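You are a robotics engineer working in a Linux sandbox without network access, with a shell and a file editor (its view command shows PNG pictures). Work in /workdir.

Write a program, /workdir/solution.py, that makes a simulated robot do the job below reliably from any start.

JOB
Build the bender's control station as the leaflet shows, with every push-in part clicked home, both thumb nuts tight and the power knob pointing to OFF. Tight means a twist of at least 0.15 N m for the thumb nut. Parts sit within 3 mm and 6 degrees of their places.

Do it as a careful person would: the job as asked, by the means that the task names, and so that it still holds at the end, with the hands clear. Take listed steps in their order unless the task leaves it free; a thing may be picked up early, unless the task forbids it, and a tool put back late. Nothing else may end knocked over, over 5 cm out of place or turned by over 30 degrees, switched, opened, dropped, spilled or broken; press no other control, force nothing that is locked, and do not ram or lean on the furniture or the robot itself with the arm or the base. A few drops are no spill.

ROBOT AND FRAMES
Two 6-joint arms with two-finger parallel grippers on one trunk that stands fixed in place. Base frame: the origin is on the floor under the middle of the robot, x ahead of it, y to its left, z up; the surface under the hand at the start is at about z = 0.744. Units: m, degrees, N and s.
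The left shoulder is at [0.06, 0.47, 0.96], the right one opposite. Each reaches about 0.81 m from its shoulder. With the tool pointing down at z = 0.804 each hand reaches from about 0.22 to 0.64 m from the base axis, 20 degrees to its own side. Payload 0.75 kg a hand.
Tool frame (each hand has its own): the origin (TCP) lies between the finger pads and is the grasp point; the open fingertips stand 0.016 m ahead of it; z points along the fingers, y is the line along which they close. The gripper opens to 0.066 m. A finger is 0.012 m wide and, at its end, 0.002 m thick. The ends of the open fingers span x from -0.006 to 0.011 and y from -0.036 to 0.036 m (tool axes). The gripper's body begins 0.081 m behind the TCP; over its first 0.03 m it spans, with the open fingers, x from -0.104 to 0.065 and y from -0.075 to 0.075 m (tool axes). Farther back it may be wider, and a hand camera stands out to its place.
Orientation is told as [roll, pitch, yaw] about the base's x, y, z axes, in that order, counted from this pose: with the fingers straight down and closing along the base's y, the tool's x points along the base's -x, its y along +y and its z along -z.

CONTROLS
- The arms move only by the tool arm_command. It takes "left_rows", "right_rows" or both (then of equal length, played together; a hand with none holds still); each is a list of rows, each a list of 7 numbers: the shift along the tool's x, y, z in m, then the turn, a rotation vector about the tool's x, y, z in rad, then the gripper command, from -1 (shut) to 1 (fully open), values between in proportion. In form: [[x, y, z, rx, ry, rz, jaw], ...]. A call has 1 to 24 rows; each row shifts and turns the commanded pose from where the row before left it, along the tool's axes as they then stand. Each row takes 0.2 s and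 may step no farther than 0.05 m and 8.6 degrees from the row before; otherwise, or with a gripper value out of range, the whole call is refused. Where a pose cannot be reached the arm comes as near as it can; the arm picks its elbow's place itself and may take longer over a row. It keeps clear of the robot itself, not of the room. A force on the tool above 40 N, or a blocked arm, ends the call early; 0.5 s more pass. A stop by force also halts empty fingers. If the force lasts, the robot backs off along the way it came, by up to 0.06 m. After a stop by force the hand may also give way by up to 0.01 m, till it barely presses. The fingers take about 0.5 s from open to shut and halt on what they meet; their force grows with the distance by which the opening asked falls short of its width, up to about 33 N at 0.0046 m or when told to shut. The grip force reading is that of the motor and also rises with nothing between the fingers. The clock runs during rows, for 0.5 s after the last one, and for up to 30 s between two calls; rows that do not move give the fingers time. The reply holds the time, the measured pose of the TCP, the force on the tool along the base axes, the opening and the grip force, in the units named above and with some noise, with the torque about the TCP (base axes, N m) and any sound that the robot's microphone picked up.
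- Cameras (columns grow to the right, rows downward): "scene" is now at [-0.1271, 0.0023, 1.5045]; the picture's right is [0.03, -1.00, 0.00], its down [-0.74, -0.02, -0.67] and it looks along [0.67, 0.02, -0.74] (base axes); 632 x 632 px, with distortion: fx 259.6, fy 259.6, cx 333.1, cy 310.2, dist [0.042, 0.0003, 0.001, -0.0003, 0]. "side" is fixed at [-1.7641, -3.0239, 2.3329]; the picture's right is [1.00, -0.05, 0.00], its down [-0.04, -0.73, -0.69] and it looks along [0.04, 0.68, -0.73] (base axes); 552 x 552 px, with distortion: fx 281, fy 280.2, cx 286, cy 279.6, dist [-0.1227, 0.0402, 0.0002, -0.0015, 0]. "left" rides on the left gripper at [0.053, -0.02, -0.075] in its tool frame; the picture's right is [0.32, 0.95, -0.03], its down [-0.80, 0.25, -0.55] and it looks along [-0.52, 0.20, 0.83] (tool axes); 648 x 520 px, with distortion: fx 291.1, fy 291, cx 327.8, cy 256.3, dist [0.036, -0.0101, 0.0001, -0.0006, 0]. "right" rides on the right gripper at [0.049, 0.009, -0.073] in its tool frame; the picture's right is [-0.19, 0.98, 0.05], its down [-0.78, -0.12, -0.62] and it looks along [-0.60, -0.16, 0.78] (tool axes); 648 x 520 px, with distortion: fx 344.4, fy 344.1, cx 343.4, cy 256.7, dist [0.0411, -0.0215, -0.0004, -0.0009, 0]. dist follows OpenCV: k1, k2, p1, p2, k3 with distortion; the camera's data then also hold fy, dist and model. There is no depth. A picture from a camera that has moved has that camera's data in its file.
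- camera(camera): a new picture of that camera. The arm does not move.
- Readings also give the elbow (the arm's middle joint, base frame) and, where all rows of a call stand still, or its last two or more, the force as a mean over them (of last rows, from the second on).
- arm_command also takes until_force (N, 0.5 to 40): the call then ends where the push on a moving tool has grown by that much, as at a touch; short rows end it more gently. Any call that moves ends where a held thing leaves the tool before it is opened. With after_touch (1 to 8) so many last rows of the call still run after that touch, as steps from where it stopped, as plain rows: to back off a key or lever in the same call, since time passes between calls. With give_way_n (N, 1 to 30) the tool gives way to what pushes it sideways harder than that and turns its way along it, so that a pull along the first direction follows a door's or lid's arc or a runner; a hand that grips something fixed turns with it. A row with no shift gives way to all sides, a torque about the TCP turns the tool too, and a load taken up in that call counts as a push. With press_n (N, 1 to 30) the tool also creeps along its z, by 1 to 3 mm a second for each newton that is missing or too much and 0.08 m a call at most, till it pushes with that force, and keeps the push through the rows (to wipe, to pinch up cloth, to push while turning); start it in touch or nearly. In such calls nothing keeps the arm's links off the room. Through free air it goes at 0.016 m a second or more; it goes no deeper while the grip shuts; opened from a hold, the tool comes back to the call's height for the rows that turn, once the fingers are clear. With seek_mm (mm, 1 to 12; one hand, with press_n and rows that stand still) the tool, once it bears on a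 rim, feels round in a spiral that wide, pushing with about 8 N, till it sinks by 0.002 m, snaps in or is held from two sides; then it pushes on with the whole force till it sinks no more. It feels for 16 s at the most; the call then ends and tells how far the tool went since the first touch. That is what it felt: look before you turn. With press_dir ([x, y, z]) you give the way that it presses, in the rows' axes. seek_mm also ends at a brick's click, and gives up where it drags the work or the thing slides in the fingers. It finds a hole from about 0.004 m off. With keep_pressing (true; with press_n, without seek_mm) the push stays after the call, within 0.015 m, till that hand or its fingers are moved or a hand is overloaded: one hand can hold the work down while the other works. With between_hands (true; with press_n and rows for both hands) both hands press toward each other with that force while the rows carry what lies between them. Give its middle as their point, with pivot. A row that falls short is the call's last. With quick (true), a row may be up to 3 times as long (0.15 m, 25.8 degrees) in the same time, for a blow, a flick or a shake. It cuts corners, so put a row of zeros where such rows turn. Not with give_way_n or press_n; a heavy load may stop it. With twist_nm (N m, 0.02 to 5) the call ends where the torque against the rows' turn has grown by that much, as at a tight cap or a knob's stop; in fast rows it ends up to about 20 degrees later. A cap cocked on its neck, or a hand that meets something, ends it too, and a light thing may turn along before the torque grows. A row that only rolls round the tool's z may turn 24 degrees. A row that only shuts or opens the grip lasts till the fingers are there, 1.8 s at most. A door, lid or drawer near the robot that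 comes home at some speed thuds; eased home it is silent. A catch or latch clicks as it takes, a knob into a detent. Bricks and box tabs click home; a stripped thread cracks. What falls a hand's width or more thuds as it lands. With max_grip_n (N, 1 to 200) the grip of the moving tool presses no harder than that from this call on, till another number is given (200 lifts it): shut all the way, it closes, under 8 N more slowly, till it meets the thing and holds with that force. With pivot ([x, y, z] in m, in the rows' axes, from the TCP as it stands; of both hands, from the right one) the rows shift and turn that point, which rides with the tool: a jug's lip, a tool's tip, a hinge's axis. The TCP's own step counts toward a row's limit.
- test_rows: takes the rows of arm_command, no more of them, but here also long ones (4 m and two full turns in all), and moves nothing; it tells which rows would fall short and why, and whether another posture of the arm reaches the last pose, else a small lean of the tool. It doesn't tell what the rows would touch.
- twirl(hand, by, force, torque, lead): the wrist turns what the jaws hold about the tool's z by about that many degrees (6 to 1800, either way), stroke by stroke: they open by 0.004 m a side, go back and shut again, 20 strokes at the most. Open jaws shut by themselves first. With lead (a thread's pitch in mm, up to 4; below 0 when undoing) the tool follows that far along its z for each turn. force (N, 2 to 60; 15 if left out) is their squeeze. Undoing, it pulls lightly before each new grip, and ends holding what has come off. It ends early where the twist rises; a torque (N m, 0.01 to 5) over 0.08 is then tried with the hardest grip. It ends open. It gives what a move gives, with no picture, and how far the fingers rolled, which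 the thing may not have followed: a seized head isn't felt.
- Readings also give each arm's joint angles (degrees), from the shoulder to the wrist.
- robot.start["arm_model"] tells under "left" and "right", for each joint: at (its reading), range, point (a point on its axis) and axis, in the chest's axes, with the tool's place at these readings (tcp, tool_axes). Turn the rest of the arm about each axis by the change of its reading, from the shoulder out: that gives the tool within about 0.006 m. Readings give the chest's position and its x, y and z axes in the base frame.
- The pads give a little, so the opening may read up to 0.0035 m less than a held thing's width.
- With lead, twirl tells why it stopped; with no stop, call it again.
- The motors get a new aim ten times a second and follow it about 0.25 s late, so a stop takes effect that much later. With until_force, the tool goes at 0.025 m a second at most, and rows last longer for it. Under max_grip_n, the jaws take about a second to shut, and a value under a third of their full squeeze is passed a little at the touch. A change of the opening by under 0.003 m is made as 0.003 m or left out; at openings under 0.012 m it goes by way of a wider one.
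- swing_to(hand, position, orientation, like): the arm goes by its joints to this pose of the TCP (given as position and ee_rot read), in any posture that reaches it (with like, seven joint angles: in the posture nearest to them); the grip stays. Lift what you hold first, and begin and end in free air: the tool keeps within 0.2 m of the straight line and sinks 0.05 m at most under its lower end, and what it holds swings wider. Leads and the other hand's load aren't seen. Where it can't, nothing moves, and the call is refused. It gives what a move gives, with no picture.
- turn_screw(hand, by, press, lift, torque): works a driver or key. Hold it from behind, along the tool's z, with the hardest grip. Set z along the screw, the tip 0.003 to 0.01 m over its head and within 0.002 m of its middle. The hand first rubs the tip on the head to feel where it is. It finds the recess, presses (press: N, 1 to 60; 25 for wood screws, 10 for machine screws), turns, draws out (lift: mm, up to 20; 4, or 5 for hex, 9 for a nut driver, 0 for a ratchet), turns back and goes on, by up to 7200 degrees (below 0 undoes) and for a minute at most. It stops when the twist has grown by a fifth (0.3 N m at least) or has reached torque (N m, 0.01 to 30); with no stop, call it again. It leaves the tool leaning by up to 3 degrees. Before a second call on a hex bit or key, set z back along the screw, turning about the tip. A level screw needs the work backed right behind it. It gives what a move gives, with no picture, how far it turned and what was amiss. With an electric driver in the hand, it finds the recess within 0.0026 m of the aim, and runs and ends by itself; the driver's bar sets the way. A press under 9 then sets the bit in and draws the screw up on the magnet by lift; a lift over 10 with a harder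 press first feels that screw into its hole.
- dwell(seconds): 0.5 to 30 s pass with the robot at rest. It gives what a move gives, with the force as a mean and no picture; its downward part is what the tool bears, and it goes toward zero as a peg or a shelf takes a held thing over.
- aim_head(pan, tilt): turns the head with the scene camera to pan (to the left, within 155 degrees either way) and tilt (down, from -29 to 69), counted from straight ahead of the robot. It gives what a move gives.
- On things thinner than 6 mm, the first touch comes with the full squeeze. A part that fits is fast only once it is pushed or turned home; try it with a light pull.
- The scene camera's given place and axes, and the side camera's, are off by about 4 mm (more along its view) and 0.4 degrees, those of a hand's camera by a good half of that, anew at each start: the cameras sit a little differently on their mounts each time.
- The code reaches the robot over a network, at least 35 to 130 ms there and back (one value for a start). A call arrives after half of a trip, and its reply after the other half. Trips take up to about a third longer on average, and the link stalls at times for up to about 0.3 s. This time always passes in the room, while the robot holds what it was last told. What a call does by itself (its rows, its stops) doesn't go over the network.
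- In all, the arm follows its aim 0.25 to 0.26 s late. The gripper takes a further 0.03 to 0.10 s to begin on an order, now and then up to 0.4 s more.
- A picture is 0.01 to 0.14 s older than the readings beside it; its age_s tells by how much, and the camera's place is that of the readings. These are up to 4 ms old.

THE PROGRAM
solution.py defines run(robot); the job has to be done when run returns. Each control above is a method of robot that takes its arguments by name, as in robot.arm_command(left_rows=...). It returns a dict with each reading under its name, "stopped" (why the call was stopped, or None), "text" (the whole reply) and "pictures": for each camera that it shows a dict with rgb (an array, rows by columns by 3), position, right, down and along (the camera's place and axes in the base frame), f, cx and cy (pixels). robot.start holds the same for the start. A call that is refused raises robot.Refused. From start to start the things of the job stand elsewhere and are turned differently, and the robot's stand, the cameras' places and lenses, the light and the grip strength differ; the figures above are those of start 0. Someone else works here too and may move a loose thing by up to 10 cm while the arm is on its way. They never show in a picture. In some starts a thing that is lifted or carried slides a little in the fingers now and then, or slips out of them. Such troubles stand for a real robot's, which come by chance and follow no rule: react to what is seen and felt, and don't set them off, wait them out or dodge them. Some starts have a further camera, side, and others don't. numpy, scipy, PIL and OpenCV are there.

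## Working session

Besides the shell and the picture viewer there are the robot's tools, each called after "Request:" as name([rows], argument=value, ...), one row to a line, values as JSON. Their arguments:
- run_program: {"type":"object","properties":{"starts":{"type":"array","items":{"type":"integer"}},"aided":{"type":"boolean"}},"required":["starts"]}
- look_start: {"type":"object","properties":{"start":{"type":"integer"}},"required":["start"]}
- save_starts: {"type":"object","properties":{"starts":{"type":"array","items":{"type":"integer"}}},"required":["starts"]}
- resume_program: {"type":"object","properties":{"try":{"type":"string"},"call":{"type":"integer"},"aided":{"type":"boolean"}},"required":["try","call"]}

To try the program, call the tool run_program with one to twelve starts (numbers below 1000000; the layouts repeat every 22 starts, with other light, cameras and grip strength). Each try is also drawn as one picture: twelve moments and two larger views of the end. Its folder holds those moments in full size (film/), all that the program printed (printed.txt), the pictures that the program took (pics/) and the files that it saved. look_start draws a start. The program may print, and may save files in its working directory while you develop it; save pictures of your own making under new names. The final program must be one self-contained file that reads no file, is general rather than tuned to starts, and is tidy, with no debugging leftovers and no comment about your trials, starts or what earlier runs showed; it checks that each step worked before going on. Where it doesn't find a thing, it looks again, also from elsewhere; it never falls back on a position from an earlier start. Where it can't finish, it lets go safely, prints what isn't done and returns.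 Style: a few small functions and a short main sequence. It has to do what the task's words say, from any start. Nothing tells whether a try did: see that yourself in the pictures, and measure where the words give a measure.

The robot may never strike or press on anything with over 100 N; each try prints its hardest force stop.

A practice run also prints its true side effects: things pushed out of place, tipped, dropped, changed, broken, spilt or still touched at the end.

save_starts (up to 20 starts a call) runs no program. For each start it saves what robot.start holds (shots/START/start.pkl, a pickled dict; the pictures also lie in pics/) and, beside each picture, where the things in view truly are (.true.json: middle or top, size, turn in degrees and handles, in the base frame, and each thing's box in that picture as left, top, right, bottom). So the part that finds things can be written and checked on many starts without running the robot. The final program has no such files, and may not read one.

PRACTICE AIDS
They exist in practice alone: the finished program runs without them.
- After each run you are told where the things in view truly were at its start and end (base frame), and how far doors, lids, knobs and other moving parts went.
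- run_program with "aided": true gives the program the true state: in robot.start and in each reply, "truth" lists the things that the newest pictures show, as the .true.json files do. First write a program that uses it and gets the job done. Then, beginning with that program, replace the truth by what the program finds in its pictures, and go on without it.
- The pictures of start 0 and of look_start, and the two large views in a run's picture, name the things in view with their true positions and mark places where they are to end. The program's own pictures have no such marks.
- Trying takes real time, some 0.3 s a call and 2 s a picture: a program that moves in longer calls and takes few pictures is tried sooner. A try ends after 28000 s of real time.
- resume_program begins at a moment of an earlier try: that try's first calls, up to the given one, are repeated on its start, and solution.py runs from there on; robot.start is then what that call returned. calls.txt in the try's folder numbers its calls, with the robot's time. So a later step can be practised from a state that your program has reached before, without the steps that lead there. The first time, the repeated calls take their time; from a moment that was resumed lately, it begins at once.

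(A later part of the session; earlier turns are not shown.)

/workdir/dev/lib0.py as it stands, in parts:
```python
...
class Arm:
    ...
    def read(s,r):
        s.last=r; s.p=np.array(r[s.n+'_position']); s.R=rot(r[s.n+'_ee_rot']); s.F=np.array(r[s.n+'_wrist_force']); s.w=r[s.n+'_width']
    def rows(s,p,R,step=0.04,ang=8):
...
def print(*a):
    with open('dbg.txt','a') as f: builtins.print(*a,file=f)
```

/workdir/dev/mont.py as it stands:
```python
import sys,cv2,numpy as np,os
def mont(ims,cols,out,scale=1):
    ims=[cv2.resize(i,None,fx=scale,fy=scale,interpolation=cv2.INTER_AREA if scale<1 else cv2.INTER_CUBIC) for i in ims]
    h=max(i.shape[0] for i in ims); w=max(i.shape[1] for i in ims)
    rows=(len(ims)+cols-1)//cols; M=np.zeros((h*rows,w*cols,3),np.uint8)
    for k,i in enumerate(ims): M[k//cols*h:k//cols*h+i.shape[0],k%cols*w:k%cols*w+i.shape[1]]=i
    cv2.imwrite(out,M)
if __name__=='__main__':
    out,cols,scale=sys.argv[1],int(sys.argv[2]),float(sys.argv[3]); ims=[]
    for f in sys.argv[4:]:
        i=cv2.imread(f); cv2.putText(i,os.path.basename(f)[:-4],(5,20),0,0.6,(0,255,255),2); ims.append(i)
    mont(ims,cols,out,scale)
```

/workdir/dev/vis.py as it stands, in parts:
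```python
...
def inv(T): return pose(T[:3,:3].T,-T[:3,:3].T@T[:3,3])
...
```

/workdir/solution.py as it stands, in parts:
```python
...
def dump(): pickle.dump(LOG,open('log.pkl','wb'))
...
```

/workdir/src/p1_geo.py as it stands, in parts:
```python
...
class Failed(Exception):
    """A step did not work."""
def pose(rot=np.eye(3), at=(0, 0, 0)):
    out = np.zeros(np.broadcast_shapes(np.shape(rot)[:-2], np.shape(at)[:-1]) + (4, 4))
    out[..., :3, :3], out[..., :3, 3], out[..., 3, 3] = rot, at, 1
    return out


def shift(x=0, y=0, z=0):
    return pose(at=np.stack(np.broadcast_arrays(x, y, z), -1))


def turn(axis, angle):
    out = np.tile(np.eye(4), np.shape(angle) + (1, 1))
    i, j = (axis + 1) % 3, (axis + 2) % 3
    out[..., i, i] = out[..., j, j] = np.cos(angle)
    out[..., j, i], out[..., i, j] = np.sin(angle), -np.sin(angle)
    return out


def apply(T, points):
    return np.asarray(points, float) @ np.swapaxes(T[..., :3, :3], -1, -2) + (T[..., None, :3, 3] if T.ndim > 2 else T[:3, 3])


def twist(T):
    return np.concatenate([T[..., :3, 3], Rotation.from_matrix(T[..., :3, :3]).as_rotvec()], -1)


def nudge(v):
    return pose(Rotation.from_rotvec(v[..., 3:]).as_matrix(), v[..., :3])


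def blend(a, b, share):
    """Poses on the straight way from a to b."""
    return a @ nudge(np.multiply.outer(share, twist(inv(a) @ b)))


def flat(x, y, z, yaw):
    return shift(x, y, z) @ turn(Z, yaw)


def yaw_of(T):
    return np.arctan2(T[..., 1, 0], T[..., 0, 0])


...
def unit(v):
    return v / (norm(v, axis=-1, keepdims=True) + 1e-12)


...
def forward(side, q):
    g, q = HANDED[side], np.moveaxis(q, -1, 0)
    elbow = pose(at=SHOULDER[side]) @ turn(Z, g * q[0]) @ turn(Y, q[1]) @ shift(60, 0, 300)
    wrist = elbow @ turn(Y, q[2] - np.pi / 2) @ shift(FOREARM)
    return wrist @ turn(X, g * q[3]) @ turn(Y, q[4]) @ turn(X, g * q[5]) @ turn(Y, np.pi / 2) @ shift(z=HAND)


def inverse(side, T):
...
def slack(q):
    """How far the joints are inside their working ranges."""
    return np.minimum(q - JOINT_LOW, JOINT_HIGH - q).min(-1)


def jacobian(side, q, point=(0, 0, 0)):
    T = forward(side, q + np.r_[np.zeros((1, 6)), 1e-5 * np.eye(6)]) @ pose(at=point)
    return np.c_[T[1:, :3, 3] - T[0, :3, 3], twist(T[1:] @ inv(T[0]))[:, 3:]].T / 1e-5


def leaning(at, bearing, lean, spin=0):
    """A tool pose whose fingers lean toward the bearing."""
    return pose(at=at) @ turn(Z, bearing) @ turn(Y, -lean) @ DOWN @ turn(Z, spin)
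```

```bash
cd /workdir/src; cat > p2_shapes.py <<'E'

# ---------------------------------------------------------------- shapes


def rect(width, depth, z, x=0, y=0):
    return np.array([(1, 1, 0), (-1, 1, 0), (-1, -1, 0), (1, -1, 0)]) * [width / 2, depth / 2, 0] + [x, y, z]


def ring(diameter, z, x=0, y=0, n=32):
    a = np.arange(n) * 2 * np.pi / n
    return np.c_[np.cos(a), np.sin(a), 0 * a] * diameter / 2 + [x, y, z]


def box(width, depth, low, high, x=0, y=0):
    return np.r_[rect(width, depth, low, x, y), rect(width, depth, high, x, y)]


def rod(diameter, low, high, x=0, y=0):
    return np.r_[ring(diameter, low, x, y), ring(diameter, high, x, y)]


class Shape:
    """Convex solids and flat marks, with points along the edges that a camera can see."""

    def __init__(self, solids, marks=(), step=2.0):
        self.solids, self.corners, self.planes, edges = solids, np.vstack(solids), [], []
        for solid in solids:
            hull = ConvexHull(solid)
            self.planes.append(np.unique(hull.equations.round(6), axis=0))
            for (face, k), other in np.ndenumerate(hull.neighbors):
                n1, n2 = hull.equations[[face, other], :3]
                if face < other and n1 @ n2 < 0.99999:
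                    edges.append((*solid[np.delete(hull.simplices[face], k)], n1, n2, n1 @ n2 < 0.5))
        for mark in marks:
            edges += [(a, b, (0, 0, 1), (0, 0, 1), True) for a, b in zip(mark, np.roll(mark, 1, 0))]
        rows = []
        for a, b, n1, n2, sharp in edges:
            n = int(np.clip(round(norm(b - a) / step), 1, 60))
            rows += [(*(a + (b - a) * (k + 0.5) / n), *(unit(b - a) * min(norm(b - a) / n, step)), *n1, *n2, sharp)
                     for k in range(n)]
        self.points, self.runs, self.n1, self.n2, sharp = np.split(np.array(rows), [3, 6, 9, 12], 1)
        self.sharp = sharp[:, 0] > 0

    def hides(self, eye, points, margin=-0.05):
        hidden = np.zeros(len(points), bool)
        for planes in self.planes:
            rate = (points - eye) @ planes[:, :3].T + 1e-9
            cut = (margin - planes[:, :3] @ eye - planes[:, 3]) / rate
            hidden |= np.where(rate < 0, cut, 0).max(1, initial=0) < np.where(rate > 0, cut, 1).min(1, initial=1)
        return hidden

    def visible(self, eye):
        front1, front2 = (((eye - self.points) * n).sum(1) > 0 for n in (self.n1, self.n2))
        index = np.flatnonzero((front1 != front2) | (self.sharp & front1))
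        return index[~self.hides(eye, self.points[index])]

    def distance(self, points):
        return np.min([(points @ p[:, :3].T + p[:, 3]).max(-1) for p in self.planes], 0)


STUDS = [(-100, 32), (100, 32)]
SOCKETS = ([(x, 31, 27.9, 31.9, 18.8, 18.8) for x in (-60, -18)] + [(x, 31, 14.8, 33.8, 8.7, 23.6) for x in (19, 45, 71)]
           + [(x, -26, 22, 30, 12.7, 18.8) for x in (-22.5, 22.5, 67.5)])
COLLARS = [(x, -22) for x in (-22.5, 22.5, 67.5)]
BASE = Shape([box(240, 120, 0, 4), np.r_[box(232.8, 112.8, 4, 9.2), rect(229, 109, 11)], box(29.2, 29.2, 11, 38.1, -67.5, -24)]
             + [box(w, d, 11, 17.9, x, y) for x, y, w, d, _, _ in SOCKETS]
             + [rod(d, low, high, *at) for at in STUDS for d, low, high in ((11.8, 11, 62.2), (5, 62.2, 73))],
             [rect(w, d, 17.9, x, y) for x, y, _, _, w, d in SOCKETS])
COVER = Shape([box(240, 120, 0, 60), box(23.7, 23.7, 60, 70.7, -67.5, -22), rod(30.1, 60, 62.2, 0, 34), rod(16.8, 62.2, 66.9, 0, 34)]
              + [rod(28.5, 60, 70.8, *at) for at in COLLARS],
              [rect(169.7, 39.8, 60, 0, 35.9), rect(8.7, 14.6, 70.7, -67.5, -22), ring(10.5, 66.9, 0, 34)]
              + [ring(6.7, 60, *at, n=16) for at in STUDS] + [ring(20.6, 70.8, *at) for at in COLLARS])
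FINGER_EDGES = np.array([[(16.03, 17.75, -20.11), (9.1, 2.6, 14.3)], [(7.9, -0.4, 15.3), (1.6, -0.43, 15.3)],
                         [(-1.6, -0.13, 12.2), (-14.58, 3.46, -23.72)]])
FINGER = np.array([(9, -0.4, 15.6), (-0.5, -0.4, 15.6), (9, 2, 15.8), (-0.5, 2, 15.8),
                   (22, 6, -50), (22, 31, -50), (-28, 7, -60), (-28, 35, -60)])


def on_fingers(points, opening):
    """Points of one finger, on each of the two."""
    return np.stack([(points + [0, opening / 2, 0]) * [1, side, 1] for side in (1, -1)])

E
cat > p3_vis.py <<'E'

# ---------------------------------------------------------------- fitting shapes to pictures


class View:
    """One picture, with its camera's place."""

    def __init__(self, picture):
        self.rgb, self.lens = picture["rgb"], np.array(picture["dist"], float)
        self.focal, self.centre = np.array([picture["f"], picture["fy"]]), np.array([picture["cx"], picture["cy"]])
        axes = Rotation.from_matrix(np.transpose([picture["right"], picture["down"], picture["along"]]))
        self.told = self.camera = pose(axes.as_matrix(), np.multiply(picture["position"], 1000))
        self.image = cv2.GaussianBlur(np.sqrt(self.rgb.astype(np.float32) + 10) * 22, (0, 0), 0.7)
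        self.clear = np.zeros(self.rgb.shape[:2], np.uint8)
        self.clear[3:-3, 3:-3] = 1

    def project(self, points):
        p = apply(inv(self.camera), points)
        x, y = (p[..., k] / np.maximum(p[..., 2], 5) for k in (0, 1))
        k1, k2, p1, p2, _ = self.lens
        r2 = np.minimum(x * x + y * y, 2.2)
        radial = 1 + k1 * r2 + k2 * r2 * r2
        return np.stack([x * radial + 2 * p1 * x * y + p2 * (r2 + 2 * x * x),
                         y * radial + 2 * p2 * x * y + p1 * (r2 + 2 * y * y)], -1) * self.focal + self.centre

    def cast(self, pixels, z):
        """Where the pixels' rays meet the height z."""
        matrix = np.array([[self.focal[0], 0, self.centre[0]], [0, self.focal[1], self.centre[1]], [0, 0, 1]])
        xy = cv2.undistortPoints(np.array(pixels, float).reshape(-1, 1, 2), matrix, self.lens)[:, 0]
        rays = np.c_[xy, np.ones(len(xy))] @ self.camera[:3, :3].T
        return self.camera[:3, 3] + rays * (z - self.camera[2, 3]) / np.minimum(rays[:, 2:], -1e-3)

    def paint(self, mask, solids, value=1, rim=0):
        for solid in solids:
            outline = cv2.convexHull((self.project(solid).clip(-9e3, 9e3) * 16).astype(np.int32))
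            cv2.fillConvexPoly(mask, outline, value, shift=4)
            if rim:
                cv2.polylines(mask, [outline], True, value, 2 * rim, shift=4)
        return mask

    def shows(self, pixels):
        x, y = np.moveaxis(pixels.round().clip(0, np.subtract(self.clear.shape[::-1], 1)).astype(int), -1, 0)
        return self.clear[y, x] > 0

    def edges(self, shape, T, scale):
        """The visible edge points, their pixels, their normals in the picture and their weights."""
        index = shape.visible((inv(T) @ self.camera)[:3, 3] / scale)
        index = index[self.shows(self.project(apply(T, shape.points[index] * scale)))]
        points = shape.points[index] * scale
        pixels = self.project(apply(T, points))
        run = self.project(apply(T, points + shape.runs[index] * 0.1)) - pixels
        return points, pixels, unit(run)[:, ::-1] * [-1, 1], np.minimum(norm(run, axis=1) * 10 / 3, 1)

    def profiles(self, pixels, normals, reach):
        """Offsets along the normals, and how the picture changes there."""
        steps, total = np.arange(-reach - 1, reach + 1.1, 0.5), 0
        for aside in (-1, 0, 1):
            at = ((pixels + aside * normals[:, ::-1] * [1, -1])[:, None] + steps[:, None] * normals[:, None]).astype(np.float32)
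            total = total + cv2.remap(self.image, at, None, cv2.INTER_CUBIC, borderMode=cv2.BORDER_REPLICATE) / 3
        return steps[1:-1], total[:, 2:] - total[:, :-2]


def nearest_peaks(steps, slope, blur):
    """For each profile the offset of the likeliest edge, and a weight from 0 to 1."""
    a, b, c = slope[:, :-2], slope[:, 1:-1], slope[:, 2:]
    offset = steps[1:-1] + 0.25 * np.clip((a - c) / (a - 2 * b + c - 1e-6), -1, 1)
    weight = ((b > a) & (b >= c)) * b * b / (b * b + 100) * np.exp(-0.5 * (offset / blur) ** 2)
    best = np.arange(len(b)), weight.argmax(1)
    return offset[best], weight[best]


def refine(view, shape, T, scale, blurs=(3, 3, 2, 2, 1.5, 1.5, 1, 1, 1), doubt=(20, 20, 20, 0.1, 0.1, 0.1)):
    """Pulls the shape's edges onto the picture's: the pose, the share of edges found, and its information."""
    first, hold = T, np.diag(np.power(doubt, -2.0))
    for blur in blurs:
        points, pixels, normals, length = view.edges(shape, T, scale)
        if len(points) < 12:
            return first, 0, hold
        steps, slope = view.profiles(pixels, normals, int(2.5 * blur + 1))
        offset, found = nearest_peaks(steps, norm(slope, axis=2), blur)
        J = ((view.project(apply(T @ nudge(np.eye(6) * 1e-4), points)) - pixels) * normals).sum(2) / 1e-4
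        weighted = J * found * length / blur**2
        information = weighted @ J.T + hold
        T = T @ nudge(np.linalg.solve(information, weighted @ offset + hold @ twist(inv(T) @ first)))
    return T, found @ length / length.sum(), information


def edge_maps(image, blur):
    gx, gy = cv2.Sobel(image, -1, 1, 0) / 8, cv2.Sobel(image, -1, 0, 1) / 8
    xx, xy, yy = (gx * gx).sum(2), (gx * gy).sum(2), (gy * gy).sum(2)
    strength = (xx + yy) / (xx + yy + 36 + cv2.GaussianBlur(xx + yy, (0, 0), 2))
    angle = np.arctan2(2 * xy, xx - yy) / 2
    return [cv2.GaussianBlur(strength * (np.cos(angle - k * np.pi / 8) ** 6 - 0.15), (0, 0), blur) for k in range(8)]


def slide(view, shape, poses, scale, reach, blur=1.2):
    """Slides each pose's outline over the picture; gives the poses at their best spots, best first."""
    maps, size, results = [np.pad(m * view.clear, reach) for m in edge_maps(view.image, blur)], 2 * reach + 1, []
    for T in poses:
        _, pixels, normals, length = view.edges(shape, T, scale)
        if len(pixels) < 12:
            continue
        votes = np.zeros((size, size), np.float32)
        bins = np.round(np.arctan2(normals[:, 1], normals[:, 0]) * 8 / np.pi).astype(int) % 8
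        for (x, y), k, weight in zip(pixels.round().astype(int), bins, length.tolist()):
            votes += weight * maps[k][y:y + size, x:x + size]
        move = np.array(np.unravel_index(votes.argmax(), votes.shape))[::-1] - reach
        a, b = (unit(np.r_[(pixels.mean(0) + d - view.centre) / view.focal, 1]) for d in (0, move))
        swing = view.camera @ nudge(np.r_[0, 0, 0, np.cross(a, b)]) @ inv(view.camera)
        results.append((votes.max() / length.sum(), swing @ T))
    return [T for _, T in sorted(results, key=lambda r: -r[0])]


def finger_offset(view, tool, opening):
    """How far the camera sits from its told place on the hand, from where it sees the fingers."""
    share = np.linspace(0, 1, 14)[:, None, None]
    points, ahead = (on_fingers(FINGER_EDGES[:, 0] * (1 - s) + FINGER_EDGES[:, 1] * s, opening).reshape(-1, 3)
                     for s in (share, share + 1e-3))
    outward, offset = np.repeat([[-1, 1], [1, -1]], len(points) // 2, 0), np.zeros(3)
    for reach in (36, 30, 20, 12, 8, 5, 3, 3):
        pixels = view.project(apply(tool, points - offset))
        normals = unit(view.project(apply(tool, ahead - offset)) - pixels)[:, ::-1] * outward
        steps, slope = view.profiles(pixels, normals, reach)
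        miss, weight = nearest_peaks(steps, slope.mean(2).clip(0) / 5, reach)
        J = ((view.project(apply(tool, points - offset - 0.01 * np.eye(3)[:, None])) - pixels) * normals).sum(2) / 0.01
        step = np.zeros(3)
        for _ in range(5):
            weighted = J * weight * view.shows(pixels) / (1 + ((miss - step @ J) * 6 / reach) ** 2)
            step = np.linalg.solve(weighted @ J.T + np.eye(3) / 6, weighted @ miss - offset / 6)
        offset += step
    return offset

E
cat > p4_arm.py <<'E'

# ---------------------------------------------------------------- arms

WIDE = 66
STIFFNESS = np.array([2.0, 3.7, 4.0, 2.0, 2.3, 1.0]) * 1000 / DEG


def friction_lead(q, way):
    """How far the motors' aim has to be ahead of joints that are to move the given ways."""
    load = np.sin(q[1] + CRANK)
    middle = np.array([0, -0.1 - 0.9 * load, -0.2, 0, -0.1, 0])
    return (middle + way * np.array([0.08, 0.45 + 0.7 * abs(load), 0.7, 0.12, 0.4, 0.25])) * DEG


def true_tool(side, errors, q):
    """The tool's pose for joint readings q, given the joints' offsets and the shoulder's."""
    return pose(at=SHOULDER[side]) @ nudge(errors[6:12]) @ pose(at=-SHOULDER[side]) @ forward(side, q + errors[:6])


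class Arm:
    """One arm, moved in true coordinates, with its joints' friction allowed for."""

    def __init__(self, robot, side):
        self.robot, self.side, self.errors = robot, side, np.zeros(18)
        self.jaw, self.heard = WIDE, ""
        self.read(robot.start)
        self.aim, self.way = self.q + friction_lead(self.q, 0), np.zeros(6)
        view = View(robot.start["pictures"][side])
        self.told_mount = inv(self.tool) @ view.told
        self.mount = pose(at=finger_offset(view, self.tool, self.opening)) @ self.told_mount

    def read(self, reply):
        side = self.side
        rot = Rotation.from_euler("xyz", reply[side + "_ee_rot"], degrees=True).as_matrix()
        self.q = inverse(side, pose(rot, np.multiply(reply[side + "_position"], 1000)) @ DOWN)
        self.opening = reply[side + "_width"] * 1000
        self.force = np.array(reply.get(side + "_mean force", reply[side + "_wrist_force"]))
        self.heard += reply["text"]

    @property
    def tool(self):
        return true_tool(self.side, self.errors, self.q)

    def joints(self, T):
        seat = pose(at=SHOULDER[self.side])
        return inverse(self.side, seat @ inv(nudge(self.errors[6:12])) @ inv(seat) @ T) - self.errors[:6]

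    def bearing(self, at):
        return np.arctan2(at[1] - SHOULDER[self.side][1], at[0] - SHOULDER[self.side][0])

    def look(self):
        view = View(self.robot.camera(camera=self.side)["pictures"][self.side])
        view.arm, view.q = self, inverse(self.side, view.told @ inv(self.told_mount))
        view.tool = true_tool(self.side, self.errors, view.q)
        view.camera = view.tool @ nudge(self.errors[12:]) @ self.mount
        view.paint(view.clear, apply(view.tool, on_fingers(FINGER, self.opening)), 0, rim=4)
        return view

    def send(self, aims, rest=0, **options):
        """Plays the motors' aims as rows; tells whether all were played."""
        rows = []
        for aim in aims:
            step = twist(inv(forward(self.side, self.aim)) @ forward(self.side, aim))
            count = int(max(norm(step[:3]) / 46, norm(step[3:]) / (8 * DEG))) + 1
            poses = forward(self.side, np.linspace(self.aim, aim, count + 1))
            rows += list(twist(inv(poses[:-1]) @ poses[1:]) / [1000, 1000, 1000, 1, 1, 1])
            self.aim = aim
        rows = [[*map(float, row), float(2 * self.jaw / WIDE - 1)] for row in rows + [np.zeros(6)] * rest]
        for first in range(0, len(rows), 24):
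            reply = self.robot.arm_command(**{self.side + "_rows": rows[first:first + 24]}, **options)
            self.read(reply)
            if reply["stopped"]:
                self.aim = self.q + friction_lead(self.q, 0)
                return False
        return True

    def follow(self, path, touching=False, **options):
        """Takes the joints along the path."""
        before, edge, aims = self.q, self.q.copy(), [self.aim]
        for q in path:
            moving = abs(q - edge) > np.where((q - edge) * self.way > 0, 0, 0.04 * DEG)
            self.way, edge = np.where(moving, np.sign(q - edge), self.way), np.where(moving, q, edge)
            aims.append(np.where(moving, q + friction_lead(q, self.way), aims[-1]))
        done = self.send(aims[1:], **options)
        if done and not touching:
            self.aim = self.q + friction_lead(self.q, self.way)
        return done

    def line(self, T, pace=20, **options):
        """Moves the tool straight to T, by at most about pace in a row."""
        step = twist(inv(self.tool) @ T)
        count = int(1.5 * max(norm(step[:3]), norm(step[3:]) * 330) / pace) + 1
        return self.follow(self.joints(blend(self.tool, T, eased(count))), **options)

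    def swing(self, T, pace=45):
        """Moves the joints evenly to T, with the tool's height changing evenly too."""
        goal = self.joints(T)
        count = int(1.5 * max(norm(T[:3, 3] - self.tool[:3, 3]), abs(goal - self.q).max() * 330) / pace) + 2
        share = eased(count)
        poses = true_tool(self.side, self.errors, self.q + np.outer(share, goal - self.q))
        poses[:, 2, 3] = self.tool[2, 3] + share * (T[2, 3] - self.tool[2, 3])
        if not self.follow(self.joints(poses)):
            raise Failed(f"the {self.side} arm met something")

    def settle(self, T, point=(0, 0, 0), within=0.5, tries=8):
        """Creeps up on T, moving as few joints as will do, until the tool's point is within reach of its place."""
        choices = np.array(list(itertools.product((0, 1), repeat=6)))[1:]
        weights = np.array([1, 1, 0.5, 35, 35, 35])
        for _ in range(tries):
            miss = np.r_[apply(T, point) - apply(self.tool, point), twist(T @ inv(self.tool))[3:]] * weights
            if norm(miss) < within:
                return True
            J = jacobian(self.side, self.q + self.errors[:6], point) * weights[:, None]
            steps = np.linalg.pinv(J * choices[:, None]) @ miss * choices
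            scatter = choices * np.where(steps * self.way < 0, [0.06, 0.3, 0.3, 0.1, 0.2, 0.2], 0.02) * DEG + 0.1 * abs(steps)
            cost = ((steps @ J.T - miss) ** 2).sum(1) + ((scatter * norm(J, axis=0)) ** 2).sum(1)
            self.follow([self.q + steps[cost.argmin()]])
        return False

    def grip(self, opening, **options):
        self.jaw = np.clip(opening, 0, WIDE)
        self.send([], rest=1, **options)


def eased(count):
    return (1 - np.cos(np.arange(1, count + 1) * np.pi / count)) / 2

E
cat > dbg.py <<'E'

# ---- development only
import pickle, time, os, sys, traceback
np.set_printoptions(precision=2, suppress=True, linewidth=220)
LOG = []
def dbg(*a):
    with open('dbg.txt', 'a') as f: print(f'[{Spy.n}]', *a, file=f)
class Spy:
    n = 0
    def __init__(s, robot): s.r = robot; s.start = robot.start; s.Refused = robot.Refused; s.truth = robot.start.get('truth')
    def __getattr__(s, name):
        def call(**k):
            r = getattr(s.r, name)(**k); Spy.n += 1; s.last = r
            if r.get('truth'): s.truth = r['truth']
            if name != 'camera':
                for l in r['text'].split('\n'):
                    if not l.startswith(('time', 'left_', 'right_', 'chest', 'head', 'left joints', 'right joints', 'stops so far')): dbg('   >>', l)
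            return r
        return call
def true_pose(t): return flat(t['centre'][0] * 1e3, t['centre'][1] * 1e3, t['foot_top_z'][0] * 1e3, t['yaw'] * DEG)
def draw(v, items, k=2, crop=None):
    im = cv2.resize(v.rgb[..., ::-1], None, fx=k, fy=k, interpolation=cv2.INTER_CUBIC); U = []
    for sh, T, sc in items:
        u = v.edges(sh, T, sc)[1]; U.append(u)
        for p in u: cv2.circle(im, tuple(((p + .5) * k - .5).round().astype(int).tolist()), 0 if k < 3 else 1, (255, 0, 255), -1)
    if crop:
        c = (v.project(apply(items[0][1], items[0][0].corners.mean(0))) * k).astype(int); im = cv2.getRectSubPix(im, (crop, crop), (float(c[0]) + .5, float(c[1]) + .5))
    return im
def tw(T): v = twist(T); return np.r_[v[:3], v[3:] / DEG].round(2)
def off(A, B): return np.r_[A[:3, 3] - B[:3, 3], twist(A @ inv(B))[3:] / DEG].round(2)
def slim(v):
    import copy
    v = copy.copy(v); v.image = None
    if hasattr(v, 'arm'): v.side = v.arm.side; v.arm = None
    return v.__dict__
def fat(d):
    v = View.__new__(View); v.__dict__.update(d); v.image = cv2.GaussianBlur(np.sqrt(v.rgb.astype(np.float32) + 10) * 22, (0, 0), 0.7); return v
E
```

```text
(no output)
```

```bash
cd /workdir/src; cat > p5_cal.py <<'E'

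# ---------------------------------------------------------------- calibration


class Calibration:
    """Finds the arms' errors, the table's height and the kit's scale from many views of the big parts."""

    SPREAD = np.r_[np.array([1.5, 1, 1, 3, 3, 3]) * DEG, [4] * 3, [0.4 * DEG] * 3, [0.3] * 3, [0.25 * DEG] * 3]
    NOISE = np.diag([0.15] * 3 + [0.08 * DEG] * 3) ** 2

    def __init__(self, arms):
        self.arms, self.table, self.scale = arms, 744.0, 1.0
        self.places, self.sightings = np.zeros((0, 3)), {arm: [] for arm in arms}

    def new_place(self, T):
        self.places = np.r_[self.places, [[T[0, 3], T[1, 3], yaw_of(T)]]]
        return len(self.places) - 1

    def place(self, index):
        x, y, yaw = self.places[index]
        return flat(x, y, self.table, yaw)

    def add(self, view, T, information, index, height=0):
        seen = inv(view.camera) @ T
        weight = np.linalg.cholesky(inv(inv(information) + self.NOISE)).T
        self.sightings[view.arm].append((view.q, seen[:3, :3], seen[:3, 3] / self.scale, weight, index, height))
        self.solve()

    def misses(self, state):
        (table, scale), places, out = state[36:38], state[38:].reshape(-1, 3), []
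        for arm, errors in zip(self.arms, state[:36].reshape(2, 18)):
            if self.sightings[arm]:
                q, rot, at, weight, index, height = map(np.array, zip(*self.sightings[arm]))
                seen = true_tool(arm.side, errors, q) @ nudge(errors[12:]) @ arm.mount @ pose(rot, at * scale)
                x, y, yaw = places[index].T
                out.append(np.einsum("nij,nj->ni", weight, twist(inv(seen) @ flat(x, y, table + height * scale, yaw))))
        return np.vstack(out)

    def solve(self):
        state = np.r_[self.arms[0].errors, self.arms[1].errors, self.table, self.scale, self.places.ravel()]
        usual = np.r_[np.zeros(36), 744, 1, state[38:]]
        hold = np.r_[self.SPREAD, self.SPREAD, 12, 0.06, np.tile([100, 100, 1], len(self.places))] ** -2.0
        for tolerance in (100, 30, 10, 5, 4):
            miss = self.misses(state)
            J = np.array([(self.misses(state + d) - miss).ravel() / 1e-6 for d in np.eye(len(state)) * 1e-6])
            weighted = J / np.repeat(1 + (norm(miss, axis=1) / tolerance) ** 2, 6)
            state -= np.linalg.solve(weighted @ J.T + np.diag(hold), weighted @ miss.ravel() + hold * (state - usual))
        self.arms[0].errors, self.arms[1].errors = state[:36].reshape(2, 18)
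        (self.table, self.scale), self.places = state[36:38], state[38:].reshape(-1, 3)
        self.fit = norm(miss, axis=1)

E
cat > x_common.py <<'E'

def view_pose(arm, at, dist, lean, spin=0, aside=0):
    T = leaning((0,0,0), arm.bearing(at) + aside*DEG, lean*DEG, spin*DEG)
    eye = arm.mount[:3, 3]; gaze = unit(np.array([24, 0, 15]) - eye)
    return pose(T[:3, :3], at - apply(T, eye + dist * gaze))
def park(arm): arm.swing(leaning((300, -HANDED[arm.side]*400, 960), arm.bearing((300,-HANDED[arm.side]*400)), 0))
def things(robot, name): return [true_pose(t) for t in robot.truth if name in t['name'] and 'centre' in t]
def calib(robot):
    arms = [Arm(robot, s) for s in ('left', 'right')]; cal = Calibration(arms)
    B = things(robot, 'station base')[0]; k = cal.new_place(B)
    for a in arms: dbg(a.side, 'mount', off(a.mount, a.told_mount)); park(a)
    for a in arms:
        for i,(dist, lean, spin, aside) in enumerate([(280,25,0,0),(330,40,0,0),(260,30,40,0),(250,35,0,35),(260,35,-45,-35),(250,30,-40,0),(250,35,0,-35),(250,35,60,35),(230,20,0,0),(300,50,0,0)]):
            at = apply(cal.place(k), (0,0,15))
            for more in range(0,40,5):
                T = view_pose(a, at, dist+2*more, lean+more, spin, aside)
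                if slack(a.joints(T)) > 3*DEG and T[2,3] > cal.table+110: break
            else: continue
            a.swing(T); v = a.look(); G = cal.place(k)
            G = slide(v, BASE, [G @ turn(Z, d*DEG) for d in ((-8,-4,0,4,8) if i<2 else (0,))], cal.scale, 60 if i<5 else 15)[0]
            G, s, H = refine(v, BASE, G, cal.scale)
            pre = off(G, cal.place(k))
            if s > .5: cal.add(v, G, H, k)
            dbg(a.side, i, more, 'score %.2f' % s, pre, 'scale %.3f table %.1f' % (cal.scale, cal.table), 'arm err', off(a.tool, T))
        park(a)
    dbg(cal.fit, off(cal.place(k), B))
    for a in arms: dbg(a.errors / np.r_[[DEG]*6,1,1,1,[DEG]*3,1,1,1,[DEG]*3])
    return arms, cal
def save(name, arms, cal, **more):
    r = arms[0].robot
    for a in arms: a.robot = None; a.heard = ''
    pickle.dump((Spy.n, arms, cal, more), open(name + '.pkl', 'wb')); dbg('SAVED', name)
    for a in arms: a.robot = r
E
cat > x1.py <<'E'
def save(name, arms, cal, **more):
    d = dict(n=Spy.n, arms=[{k:v for k,v in a.__dict__.items() if k not in('robot','heard')} for a in arms], cal=dict(table=cal.table, scale=cal.scale, places=cal.places), sight=[cal.sightings[a] for a in arms], more=more)
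    pickle.dump(d, open(name + '.pkl', 'wb')); dbg('SAVED', name)
def run(robot):
    robot = Spy(robot)
    dbg(robot.test_rows(right_rows=[[0,0,0,0,0,0,1],[-0.6,0,0,0,0,0,1]])['text'])
    arms, cal = calib(robot); save('cal', arms, cal)
    a = arms[1]; rng = np.random.default_rng(0)
    for i in range(12):
        p = np.array([340,-50,860]) + rng.uniform(-50,50,3)*[1,2,.3]
        T = leaning(p, a.bearing(p), rng.uniform(0,20)*DEG, rng.uniform(-60,60)*DEG)
        if slack(a.joints(T))<0: continue
        a.swing(shift(z=30) @ T); e0 = off(a.tool, shift(z=30)@T); a.line(T, 8); e1 = off(a.tool, T); n = Spy.n; tr=[]
        for k in range(10):
            if a.settle(T, within=.4, tries=1): break
            tr.append(round(float(norm(off(a.tool,T)[:3])),1))
        dbg(e0[:3], e1, Spy.n - n, tr, off(a.tool, T))
E
cat > mk.sh <<'E'
#!/bin/bash
cd /workdir/src; cat p?_*.py "$@" > ../solution.py; python3 -m py_compile ../solution.py
E
chmod +x mk.sh; ./mk.sh dbg.py x_common.py x1.py
cat > /tmp/t.py <<'E'
exec(open('/workdir/solution.py').read())
class R: pass
for s in range(6):
    r=R(); r.start=pickle.load(open(f'/workdir/shots/{s}/start.pkl','rb'))
    print([off(a.mount,a.told_mount)[:3] for a in (Arm(r,'left'),Arm(r,'right'))])
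E
OMP_NUM_THREADS=1 python3 /tmp/t.py; cd ../dev; echo "print(D[:12].round(2).reshape(6,6))" >> fing.py; OMP_NUM_THREADS=1 python3 fing.py | tail -6
```

```text
[array([ 0.39,  3.01, -2.12]), array([-2.2 , -1.47,  2.02])]
[array([-1.68, -0.13,  1.67]), array([ 0.35, -0.14, -1.61])]
[array([0.63, 1.93, 0.14]), array([ 0.36, -2.92, -0.69])]
[array([ 1.44,  1.28, -1.32]), array([-4.04, -4.28,  2.13])]
[array([ 1.  ,  1.3 , -0.14]), array([-0.53, -0.78, -0.57])]
[array([-0.79,  1.81, -0.49]), array([-1.06, -1.43, -2.42])]
[[ 0.42  3.03 -2.12 -2.18 -1.47  2.01]
 [-1.65 -0.13  1.64  0.36 -0.18 -1.56]
 [ 0.65  1.92  0.11  0.36 -2.93 -0.73]
 [ 1.47  1.28 -1.33 -4.07 -4.37  2.16]
 [ 1.04  1.32 -0.19 -0.51 -0.76 -0.44]
 [-0.76  1.81 -0.55 -1.06 -1.43 -2.39]]
```

Request:
run_program(starts=[0,8], aided=true)

```text
start 0: the program ran to its end; ended at 226 s after 174 calls; force stops 0; side effects: none; picture: runs/009_start0/film.png
truly, at the start (base frame, m): control station base middle [0.535, 0.02, 0.782], turned -100.0 degrees; control station cover middle [0.572, 0.31, 0.781], turned -77.0 degrees; plug-in relay middle [0.423, -0.074, 0.766], turned 150.0 degrees; plug-in relay middle [0.51, -0.259, 0.766], turned 177.0 degrees; fuse carrier middle [0.555, -0.175, 0.761], turned -172.0 degrees; fuse carrier middle [0.51, -0.219, 0.761], turned -66.0 degrees; fuse carrier middle [0.557, -0.279, 0.761], turned -58.0 degrees; green contact block middle [0.575, -0.219, 0.764], turned 93.0 degrees; green contact block middle [0.626, -0.146, 0.764], turned -6.0 degrees; red contact block middle [0.343, -0.209, 0.764], turned -94.0 degrees; green button cap middle [0.388, -0.387, 0.756], turned -99.0 degrees; black button cap middle [0.373, 0.239, 0.756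], turned -118.0 degrees; stop button cap middle [0.515, -0.318, 0.761], turned -78.0 degrees; power knob middle [0.352, 0.365, 0.76], turned -80.0 degrees; pilot bulb middle [0.292, 0.3, 0.755], turned -44.0 degrees; lamp lens middle [0.583, -0.344, 0.757], turned -76.0 degrees
truly, at the end (base frame, m): control station base middle [0.535, 0.02, 0.782], turned -100.0 degrees; control station cover middle [0.572, 0.31, 0.781], turned -77.0 degrees; plug-in relay middle [0.423, -0.074, 0.766], turned 150.0 degrees; plug-in relay middle [0.51, -0.259, 0.766], turned 177.0 degrees; green contact block middle [0.626, -0.146, 0.764], turned -6.0 degrees; red contact block middle [0.343, -0.209, 0.764], turned -94.0 degrees; green button cap middle [0.388, -0.387, 0.756], turned -99.0 degrees; black button cap middle [0.373, 0.239, 0.756], turned -118.0 degrees; stop button cap middle [0.515, -0.318, 0.761], turned -78.0 degrees; power knob middle [0.352, 0.365, 0.76], turned -80.0 degrees; pilot bulb middle [0.292, 0.3, 0.755], turned -44.0 degrees; thumb nut middle [0.322, 0.139, 0.752], turned -79.0 degrees

start 8: the program ran to its end; ended at 232 s after 186 calls; force stops 0; side effects: none; picture: runs/009_start8/film.png
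truly, at the start (base frame, m): control station base middle [0.423, 0.071, 0.77], turned -107.0 degrees; control station cover middle [0.568, 0.329, 0.769], turned -79.0 degrees; plug-in relay middle [0.665, -0.159, 0.756], turned -87.0 degrees; plug-in relay middle [0.532, -0.164, 0.756], turned -151.0 degrees; fuse carrier middle [0.579, -0.077, 0.75], turned -100.0 degrees; fuse carrier middle [0.361, -0.143, 0.75], turned 105.0 degrees; fuse carrier middle [0.599, -0.14, 0.75], turned -36.0 degrees; green contact block middle [0.378, -0.077, 0.753], turned -110.0 degrees; green contact block middle [0.356, 0.426, 0.753], turned -85.0 degrees; red contact block middle [0.515, -0.277, 0.753], turned 145.0 degrees; green button cap middle [0.674, -0.316, 0.746], turned -102.0 degrees; black button cap middle [0.438, -0.298, 0.746], turned -103.0 degrees; stop button cap middle [0.672, -0.208, 0.75], turned -63.0 degrees; power knob middle [0.612, -0.207, 0.749], turned -99.0 degrees; pilot bulb middle [0.395, 0.351, 0.745], turned -82.0 degrees; lamp lens middle [0.382, -0.198, 0.746], turned -96.0 degrees
truly, at the end (base frame, m): control station base middle [0.423, 0.071, 0.77], turned -107.0 degrees; control station cover middle [0.568, 0.329, 0.769], turned -79.0 degrees; plug-in relay middle [0.665, -0.159, 0.756], turned -87.0 degrees; plug-in relay middle [0.532, -0.164, 0.756], turned -151.0 degrees; fuse carrier middle [0.579, -0.077, 0.75], turned -100.0 degrees; fuse carrier middle [0.361, -0.143, 0.75], turned 105.0 degrees; fuse carrier middle [0.599, -0.14, 0.75], turned -36.0 degrees; green contact block middle [0.378, -0.077, 0.753], turned -110.0 degrees; green contact block middle [0.356, 0.426, 0.753], turned -85.0 degrees; red contact block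 middle [0.515, -0.277, 0.753], turned 145.0 degrees; green button cap middle [0.674, -0.316, 0.746], turned -102.0 degrees; black button cap middle [0.438, -0.298, 0.746], turned -103.0 degrees; stop button cap middle [0.672, -0.208, 0.75], turned -63.0 degrees; power knob middle [0.612, -0.207, 0.749], turned -99.0 degrees; pilot bulb middle [0.395, 0.351, 0.745], turned -82.0 degrees; lamp lens middle [0.382, -0.198, 0.746], turned -96.0 degrees
```

```bash
cd /workdir; for d in $(ls -d runs/* | tail -2); do echo $d; cat $d/dbg.txt; done
```

```text
runs/009_start0
[1]    >> right hand would fall short: row 2 (row 2: joint 5 at its end (1 is at the shoulder); short by 0.425 m and 0.0 degrees; no clear posture reaches the last pose from here)
[1] right hand would fall short: row 2 (row 2: joint 5 at its end (1 is at the shoulder); short by 0.425 m and 0.0 degrees; no clear posture reaches the last pose from here)
[1] left mount [ 0.39  3.01 -2.12 -0.   -0.   -0.  ]
[2] right mount [-2.2  -1.47  2.02 -0.    0.   -0.  ]
[5] left 0 0 score 0.81 [-3.92  1.1   5.82 -0.78  0.47  1.55] scale 1.010 table 745.8 arm err [ 2.85  2.34  5.36  0.69 -1.2  -0.32]
[7] left 2 0 score 0.77 [ 0.88  0.76  0.75 -0.16 -0.11 -0.04] scale 1.011 table 748.9 arm err [-4.01  1.9  -6.37  0.83  0.71 -0.79]
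[9] left 3 0 score 0.78 [ 0.07 -1.99  0.9  -0.17 -0.14  0.13] scale 1.018 table 746.4 arm err [ 2.42 -1.75  5.96 -0.29 -0.1   0.09]
[11] left 4 0 score 0.79 [-0.3   0.54 -0.11 -0.01  0.03 -0.02] scale 1.015 table 747.8 arm err [-1.3   0.19 -6.45  0.73  0.41 -0.23]
[13] left 5 0 score 0.81 [ 0.49 -0.36 -0.77 -0.05 -0.24  0.07] scale 1.016 table 747.7 arm err [ 2.55 -1.71  6.52 -1.   -0.83  0.01]
[15] left 6 0 score 0.75 [ 0.43 -1.34 -0.43 -0.2  -0.04  0.03] scale 1.019 table 745.8 arm err [-4.72  1.01 -2.64  0.67  0.97 -0.35]
[17] left 7 0 score 0.78 [-0.29  0.21 -0.05  0.16  0.11  0.14] scale 1.018 table 746.3 arm err [ 3.01  2.26  1.45 -0.37 -0.5   0.39]
[19] left 8 0 score 0.78 [-0.03  0.    0.11  0.1  -0.06  0.1 ] scale 1.018 table 746.5 arm err [ 0.55 -2.4   1.88  0.06 -0.23 -0.27]
[22] right 0 0 score 0.56 [-1.44 -9.66 -8.99  1.74  1.39 -4.73] scale 1.018 table 745.3 arm err [-4.26  1.95 11.37 -1.6  -2.01  3.48]
[24] right 2 0 score 0.78 [-1.52  0.34  1.97 -0.34  1.98 -0.42] scale 1.017 table 748.0 arm err [ 2.64  2.61 -5.34 -0.15 -1.3   1.43]
[26] right 3 0 score 0.80 [-0.22  2.08  2.13  0.32 -0.03  0.34] scale 1.018 table 746.4 arm err [ 1.73  0.76  1.73 -0.38 -0.19 -0.08]
[28] right 4 0 score 0.78 [ 0.58 -0.36  0.05  0.05 -0.19 -0.06] scale 1.018 table 745.6 arm err [ 0.07 -1.15 -5.59 -0.34  0.39  0.14]
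[30] right 5 0 score 0.80 [-0.13 -0.02 -0.17 -0.07  0.03  0.01] scale 1.019 table 745.4 arm err [-1.66 -0.24 -2.35 -0.09  0.32 -0.19]
[32] right 6 0 score 0.77 [-0.24 -0.19 -0.28 -0.13 -0.12 -0.14] scale 1.019 table 745.9 arm err [ 2.81  0.01  7.57  0.59 -0.62 -0.11]
[34] right 7 0 score 0.77 [0.02 0.08 0.25 0.17 0.1  0.02] scale 1.019 table 745.8 arm err [-2.35 -0.   -6.19 -0.83  0.26  0.19]
[36] right 8 0 score 0.74 [ 0.02 -0.07 -0.09  0.04  0.01 -0.01] scale 1.019 table 745.8 arm err [ 1.86  0.43  6.43  0.71 -0.3  -0.26]
[37] [ 0.83  3.33  0.6   3.47  3.94  5.91  1.49  1.37 13.1   1.64  0.65  1.6   1.01  1.7   1.57  0.54] [1.13 1.1  1.82 0.   0.   0.5 ]
[37] [-0.1  -0.16 -0.1  -0.7   0.57 -1.01  0.33 -1.34 -0.67  0.    0.13  0.01 -0.18 -0.2  -0.03  0.18 -0.17  0.01]
[37] [ 0.66 -0.34 -0.08 -1.56 -0.86 -4.53 -0.33  1.34  0.47 -0.15  0.3   0.05 -0.22  0.05  0.06 -0.21 -0.19 -0.03]
[37] SAVED cal
[49] [ 4.34 -2.    4.02] [-1.66 -0.45 -2.2  -0.22  0.25  0.09] 10 [2.9, 4.4, 2.1, 1.8, 1.0, 1.7, 2.3, 1.8, 0.5, 0.6] [-0.29 -0.45 -0.28  0.2  -0.99  0.21]
[61] [ 0.3  -0.51  4.08] [-0.74 -0.17 -1.82  0.22  0.09 -0.48] 10 [3.8, 4.6, 2.0, 1.6, 1.5, 1.6, 1.5, 1.2, 1.0, 1.0] [ 0.1  -0.35 -0.88  0.34 -1.3  -0.03]
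[73] [-2.03 -0.04  2.04] [ 2.11  1.57  4.46  0.25 -0.28 -0.02] 10 [0.8, 1.4, 2.1, 2.5, 2.3, 2.7, 2.3, 2.6, 2.7, 2.8] [ 0.67  1.09 -2.47  0.52 -0.11 -0.09]
[85] [ 1.93 -1.2   3.35] [ 0.28  2.   -1.85  0.01 -0.08 -0.12] 10 [6.0, 2.0, 0.6, 0.6, 0.6, 0.6, 1.0, 1.0, 1.0, 1.1] [ 0.08  0.75  0.74 -0.14 -0.98  0.31]
[97] [-1.68  1.9  -0.6 ] [ 1.38 -0.63  3.89  0.06 -0.23  0.49] 10 [0.9, 1.1, 1.1, 1.1, 0.8, 0.9, 2.2, 2.2, 1.8, 2.0] [ 0.48  1.35 -1.45  0.91  0.29  0.22]
[109] [0.83 0.06 0.63] [-0.78 -1.66 -1.81 -0.24  0.18  0.04] 10 [2.8, 2.7, 3.4, 5.0, 4.7, 3.8, 1.4, 1.0, 1.0, 0.5] [ 0.14  0.17  0.47  0.69 -0.48 -0.17]
[121] [0.54 0.35 0.7 ] [ 0.34 -0.69  0.47  0.18 -0.31 -0.11] 10 [0.7, 1.5, 1.3, 1.4, 1.5, 1.5, 1.5, 1.9, 2.0, 2.1] [ 0.57 -0.46 -1.95  0.   -1.06 -0.36]
[133] [ 2.    0.73 -1.87] [-0.41  0.74  2.71  0.58 -0.43  0.21] 10 [1.1, 1.3, 0.5, 1.9, 2.1, 2.0, 2.0, 2.0, 2.0, 2.0] [ 0.15  0.32 -1.97  0.23 -0.59 -0.17]
[145] [0.82 2.32 4.27] [-0.67 -2.07 -3.01  0.    0.38 -0.46] 10 [3.8, 4.0, 1.0, 1.0, 2.1, 3.2, 0.5, 1.0, 2.1, 2.2] [-1.35 -1.29 -1.19  1.41  0.06 -0.07]
[157] [2.1  2.69 6.26] [-2.02 -0.76 -2.24  0.06  0.31  0.13] 10 [5.5, 1.2, 1.3, 0.6, 0.5, 1.0, 1.3, 0.5, 0.5, 0.9] [-0.36 -0.78  0.07  1.29 -0.01 -0.44]
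[169] [0.75 2.69 1.09] [ 0.83 -2.21  0.01  0.12 -0.38  0.02] 10 [1.1, 0.9, 0.9, 1.0, 0.5, 0.5, 1.0, 1.4, 1.7, 2.7] [-1.68 -1.82 -1.1   0.62  0.7   0.03]
[174] [ 2.2   1.11 -3.05] [-0.07  0.75  4.73  0.04 -0.37  0.27] 3 [0.8, 0.8, 0.4] [ 0.13 -0.14 -0.3  -0.36 -0.08 -0.2 ]
runs/009_start8
[1]    >> right hand would fall short: row 2 (row 2: the arm is stretched; short by 0.408 m and 0.0 degrees; no clear posture reaches the last pose from here)
[1] right hand would fall short: row 2 (row 2: the arm is stretched; short by 0.408 m and 0.0 degrees; no clear posture reaches the last pose from here)
[1] left mount [ 4.88 -0.2  -3.58  0.   -0.    0.  ]
[2] right mount [-0.55 -2.4   1.07  0.    0.    0.  ]
[5] left 0 0 score 0.64 [  3.    -1.74 -12.14   2.26  -1.17  -2.62] scale 0.982 table 740.8 arm err [ 1.53 -4.78  8.97 -2.26  0.16  2.12]
[7] left 2 0 score 0.75 [ 3.12 -0.41 -2.46 -0.79 -0.45 -0.31] scale 1.039 table 721.4 arm err [-6.4   4.2  -8.62  1.1   0.19 -1.58]
[10] left 3 0 score 0.75 [-0.33 10.8  -7.68  0.96  1.24 -0.88] scale 0.986 table 734.5 arm err [ 8.46 -2.84 13.24 -1.83 -1.67  2.73]
[13] left 4 0 score 0.75 [-0.64  0.6  -0.58  0.33  0.03  0.18] scale 0.984 table 735.4 arm err [-0.55 -0.11 -3.28  0.15  0.08 -0.44]
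[15] left 5 0 score 0.77 [ 0.69 -0.49 -0.79 -0.16 -0.2  -0.02] scale 0.982 table 735.6 arm err [-0.79  1.92 -0.22  0.04  0.14  0.25]
[18] left 6 0 score 0.73 [ 0.02 -1.4  -0.9  -0.04 -0.01  0.06] scale 0.983 table 735.1 arm err [-0.63 -2.98 -0.07 -0.26  0.21 -0.41]
[21] left 7 0 score 0.78 [-0.19 -0.01  0.14  0.06  0.05  0.07] scale 0.982 table 735.4 arm err [ 1.87  2.4  -1.25  0.36  0.01  0.04]
[23] left 8 0 score 0.76 [-0.49 -0.03  0.02 -0.01 -0.01  0.09] scale 0.981 table 735.8 arm err [ 1.73 -3.16  4.47 -0.62 -0.8  -0.27]
[26] right 0 0 score 0.67 [ 2.79  0.65 -6.02  0.2   0.99 -0.88] scale 0.981 table 735.4 arm err [-0.98  2.49  8.74  0.01 -1.77  1.43]
[28] right 2 0 score 0.65 [-0.68 -0.3   0.43  0.29  0.45  0.15] scale 0.980 table 737.0 arm err [-0.16  2.67  1.6  -0.37  0.03  0.2 ]
[31] right 3 0 score 0.69 [-5.06  3.95  0.27 -0.    0.32  0.7 ] scale 0.977 table 734.3 arm err [ 1.45 -3.34 -6.46 -0.44 -0.01  0.12]
[33] right 4 0 score 0.69 [ 0.34 -0.92 -0.18 -0.19 -0.09 -0.13] scale 0.977 table 734.7 arm err [ 3.27  4.53  3.45  0.88 -0.08 -0.48]
[35] right 5 0 score 0.68 [-0.34  0.05 -0.13 -0.08  0.14 -0.12] scale 0.977 table 734.8 arm err [-3.1  -4.64 -7.57 -1.27  0.42 -0.11]
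[37] right 6 0 score 0.70 [-0.26 -0.36 -0.18 -0.    0.02  0.02] scale 0.976 table 735.2 arm err [ 3.7   0.67  8.6   0.77 -0.28 -0.19]
[39] right 7 0 score 0.69 [-0.29  0.52  0.12  0.26  0.13  0.02] scale 0.977 table 734.9 arm err [-3.59 -1.   -7.75 -0.75  0.11 -0.08]
[41] right 8 0 score 0.67 [-0.01 -0.19  0.49 -0.25 -0.11 -0.15] scale 0.977 table 734.9 arm err [ 2.97  1.33  7.81  0.6   0.11 -0.23]
[42] [18.53  2.48  1.05  2.74  4.43  7.72  0.95  2.06  2.68  3.66  2.66  1.46  1.99  1.62  2.62  3.24] [ 0.83 -0.19 -0.09  0.    0.   -0.38]
[42] [-0.5  -0.43  0.07  1.22  0.11  1.55  0.32  0.2  -0.7  -0.24  0.34  0.04 -0.29  0.16  0.03  0.03  0.12 -0.01]
[42] [ 0.23 -0.11 -0.38 -0.49 -0.23 -1.14 -0.32 -0.2   1.71 -0.31  0.14  0.02  0.15  0.31 -0.1   0.02 -0.12 -0.01]
[42] SAVED cal
[54] [ 7.51 -0.73  5.32] [-1.09 -1.9  -1.4  -0.15 -0.1   0.06] 10 [2.9, 2.9, 4.1, 3.2, 1.1, 0.9, 0.9, 1.0, 0.9, 0.5] [ 0.48 -0.04 -0.04  0.4  -1.51  0.07]
[66] [-0.2   0.9   5.59] [-0.59 -1.14 -2.25  0.04 -0.19  0.03] 10 [5.2, 4.9, 1.1, 1.0, 3.0, 3.0, 1.8, 2.5, 2.0, 0.5] [-0.31 -0.11 -0.42  0.74 -0.99 -0.18]
[78] [-0.72  1.9   2.18] [ 1.21  0.63  4.23  0.58 -0.26  0.57] 10 [1.0, 0.9, 1.3, 1.2, 1.2, 1.2, 1.2, 1.2, 1.5, 1.6] [ 0.52 -0.09 -1.5   0.75  0.21 -0.02]
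[90] [2.68 0.69 1.61] [-1.23 -1.46 -2.74 -0.05 -0.07  0.24] 10 [6.8, 5.1, 0.6, 1.4, 1.4, 1.4, 1.9, 1.2, 0.9, 2.3] [-1.04 -1.33 -1.51  0.49 -0.66 -0.29]
[102] [-0.87  1.34  1.5 ] [ 0.38 -0.28  3.83  0.5  -0.35  0.33] 10 [1.4, 1.6, 2.5, 2.6, 2.6, 2.6, 2.6, 2.6, 2.6, 2.6] [-0.13 -0.07 -2.6   0.44 -0.13  0.26]
[114] [3.89 1.88 5.  ] [-1.12 -0.96 -2.17 -0.23  0.35  0.2 ] 10 [6.3, 6.4, 0.6, 1.6, 3.2, 1.4, 0.9, 1.6, 1.7, 1.5] [ 0.33  1.39  0.6   1.14 -0.98 -0.26]
[126] [-1.08  1.04  0.49] [ 0.9   0.39  4.94  0.41 -0.04 -0.18] 10 [0.7, 1.7, 1.6, 1.6, 1.9, 2.3, 2.3, 2.3, 2.3, 2.3] [ 0.09  0.   -2.28  0.41 -0.04  0.13]
[138] [-0.92 -2.6  -3.42] [ 1.17  3.37  6.57  0.84 -0.32 -0.17] 10 [1.0, 2.1, 2.1, 2.1, 2.1, 2.7, 2.7, 2.8, 4.0, 2.5] [ 0.46  0.91 -2.25  0.14 -0.61 -0.12]
[150] [1.37 4.5  5.39] [-0.39 -1.96 -3.21 -0.17  0.21 -0.33] 10 [4.3, 3.3, 2.3, 1.9, 2.0, 1.4, 0.7, 0.8, 0.8, 0.7] [ 0.27  0.57 -0.35  1.52 -0.9   0.06]
[162] [1.12 2.91 5.71] [-1.43 -1.86 -2.17  0.04  0.02 -0.15] 10 [6.2, 2.7, 2.1, 1.1, 0.7, 0.7, 0.7, 0.8, 0.9, 0.7] [ 0.06 -0.36 -0.65  1.4  -0.39  0.39]
[174] [2.82 0.88 2.39] [-1.75 -0.18  0.94  0.06 -0.09  0.13] 10 [1.2, 1.5, 1.5, 1.5, 1.5, 1.5, 1.5, 1.5, 1.8, 2.9] [-0.35 -0.46 -2.85  0.2  -0.57 -0.17]
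[186] [ 0.39 -1.22 -2.49] [ 0.94  2.83  5.39  0.69 -0.5   0.21] 10 [0.8, 2.3, 2.3, 2.3, 2.6, 2.6, 2.6, 2.6, 2.6, 2.6] [-0.26  0.06 -2.63 -0.09 -0.7  -0.18]
```

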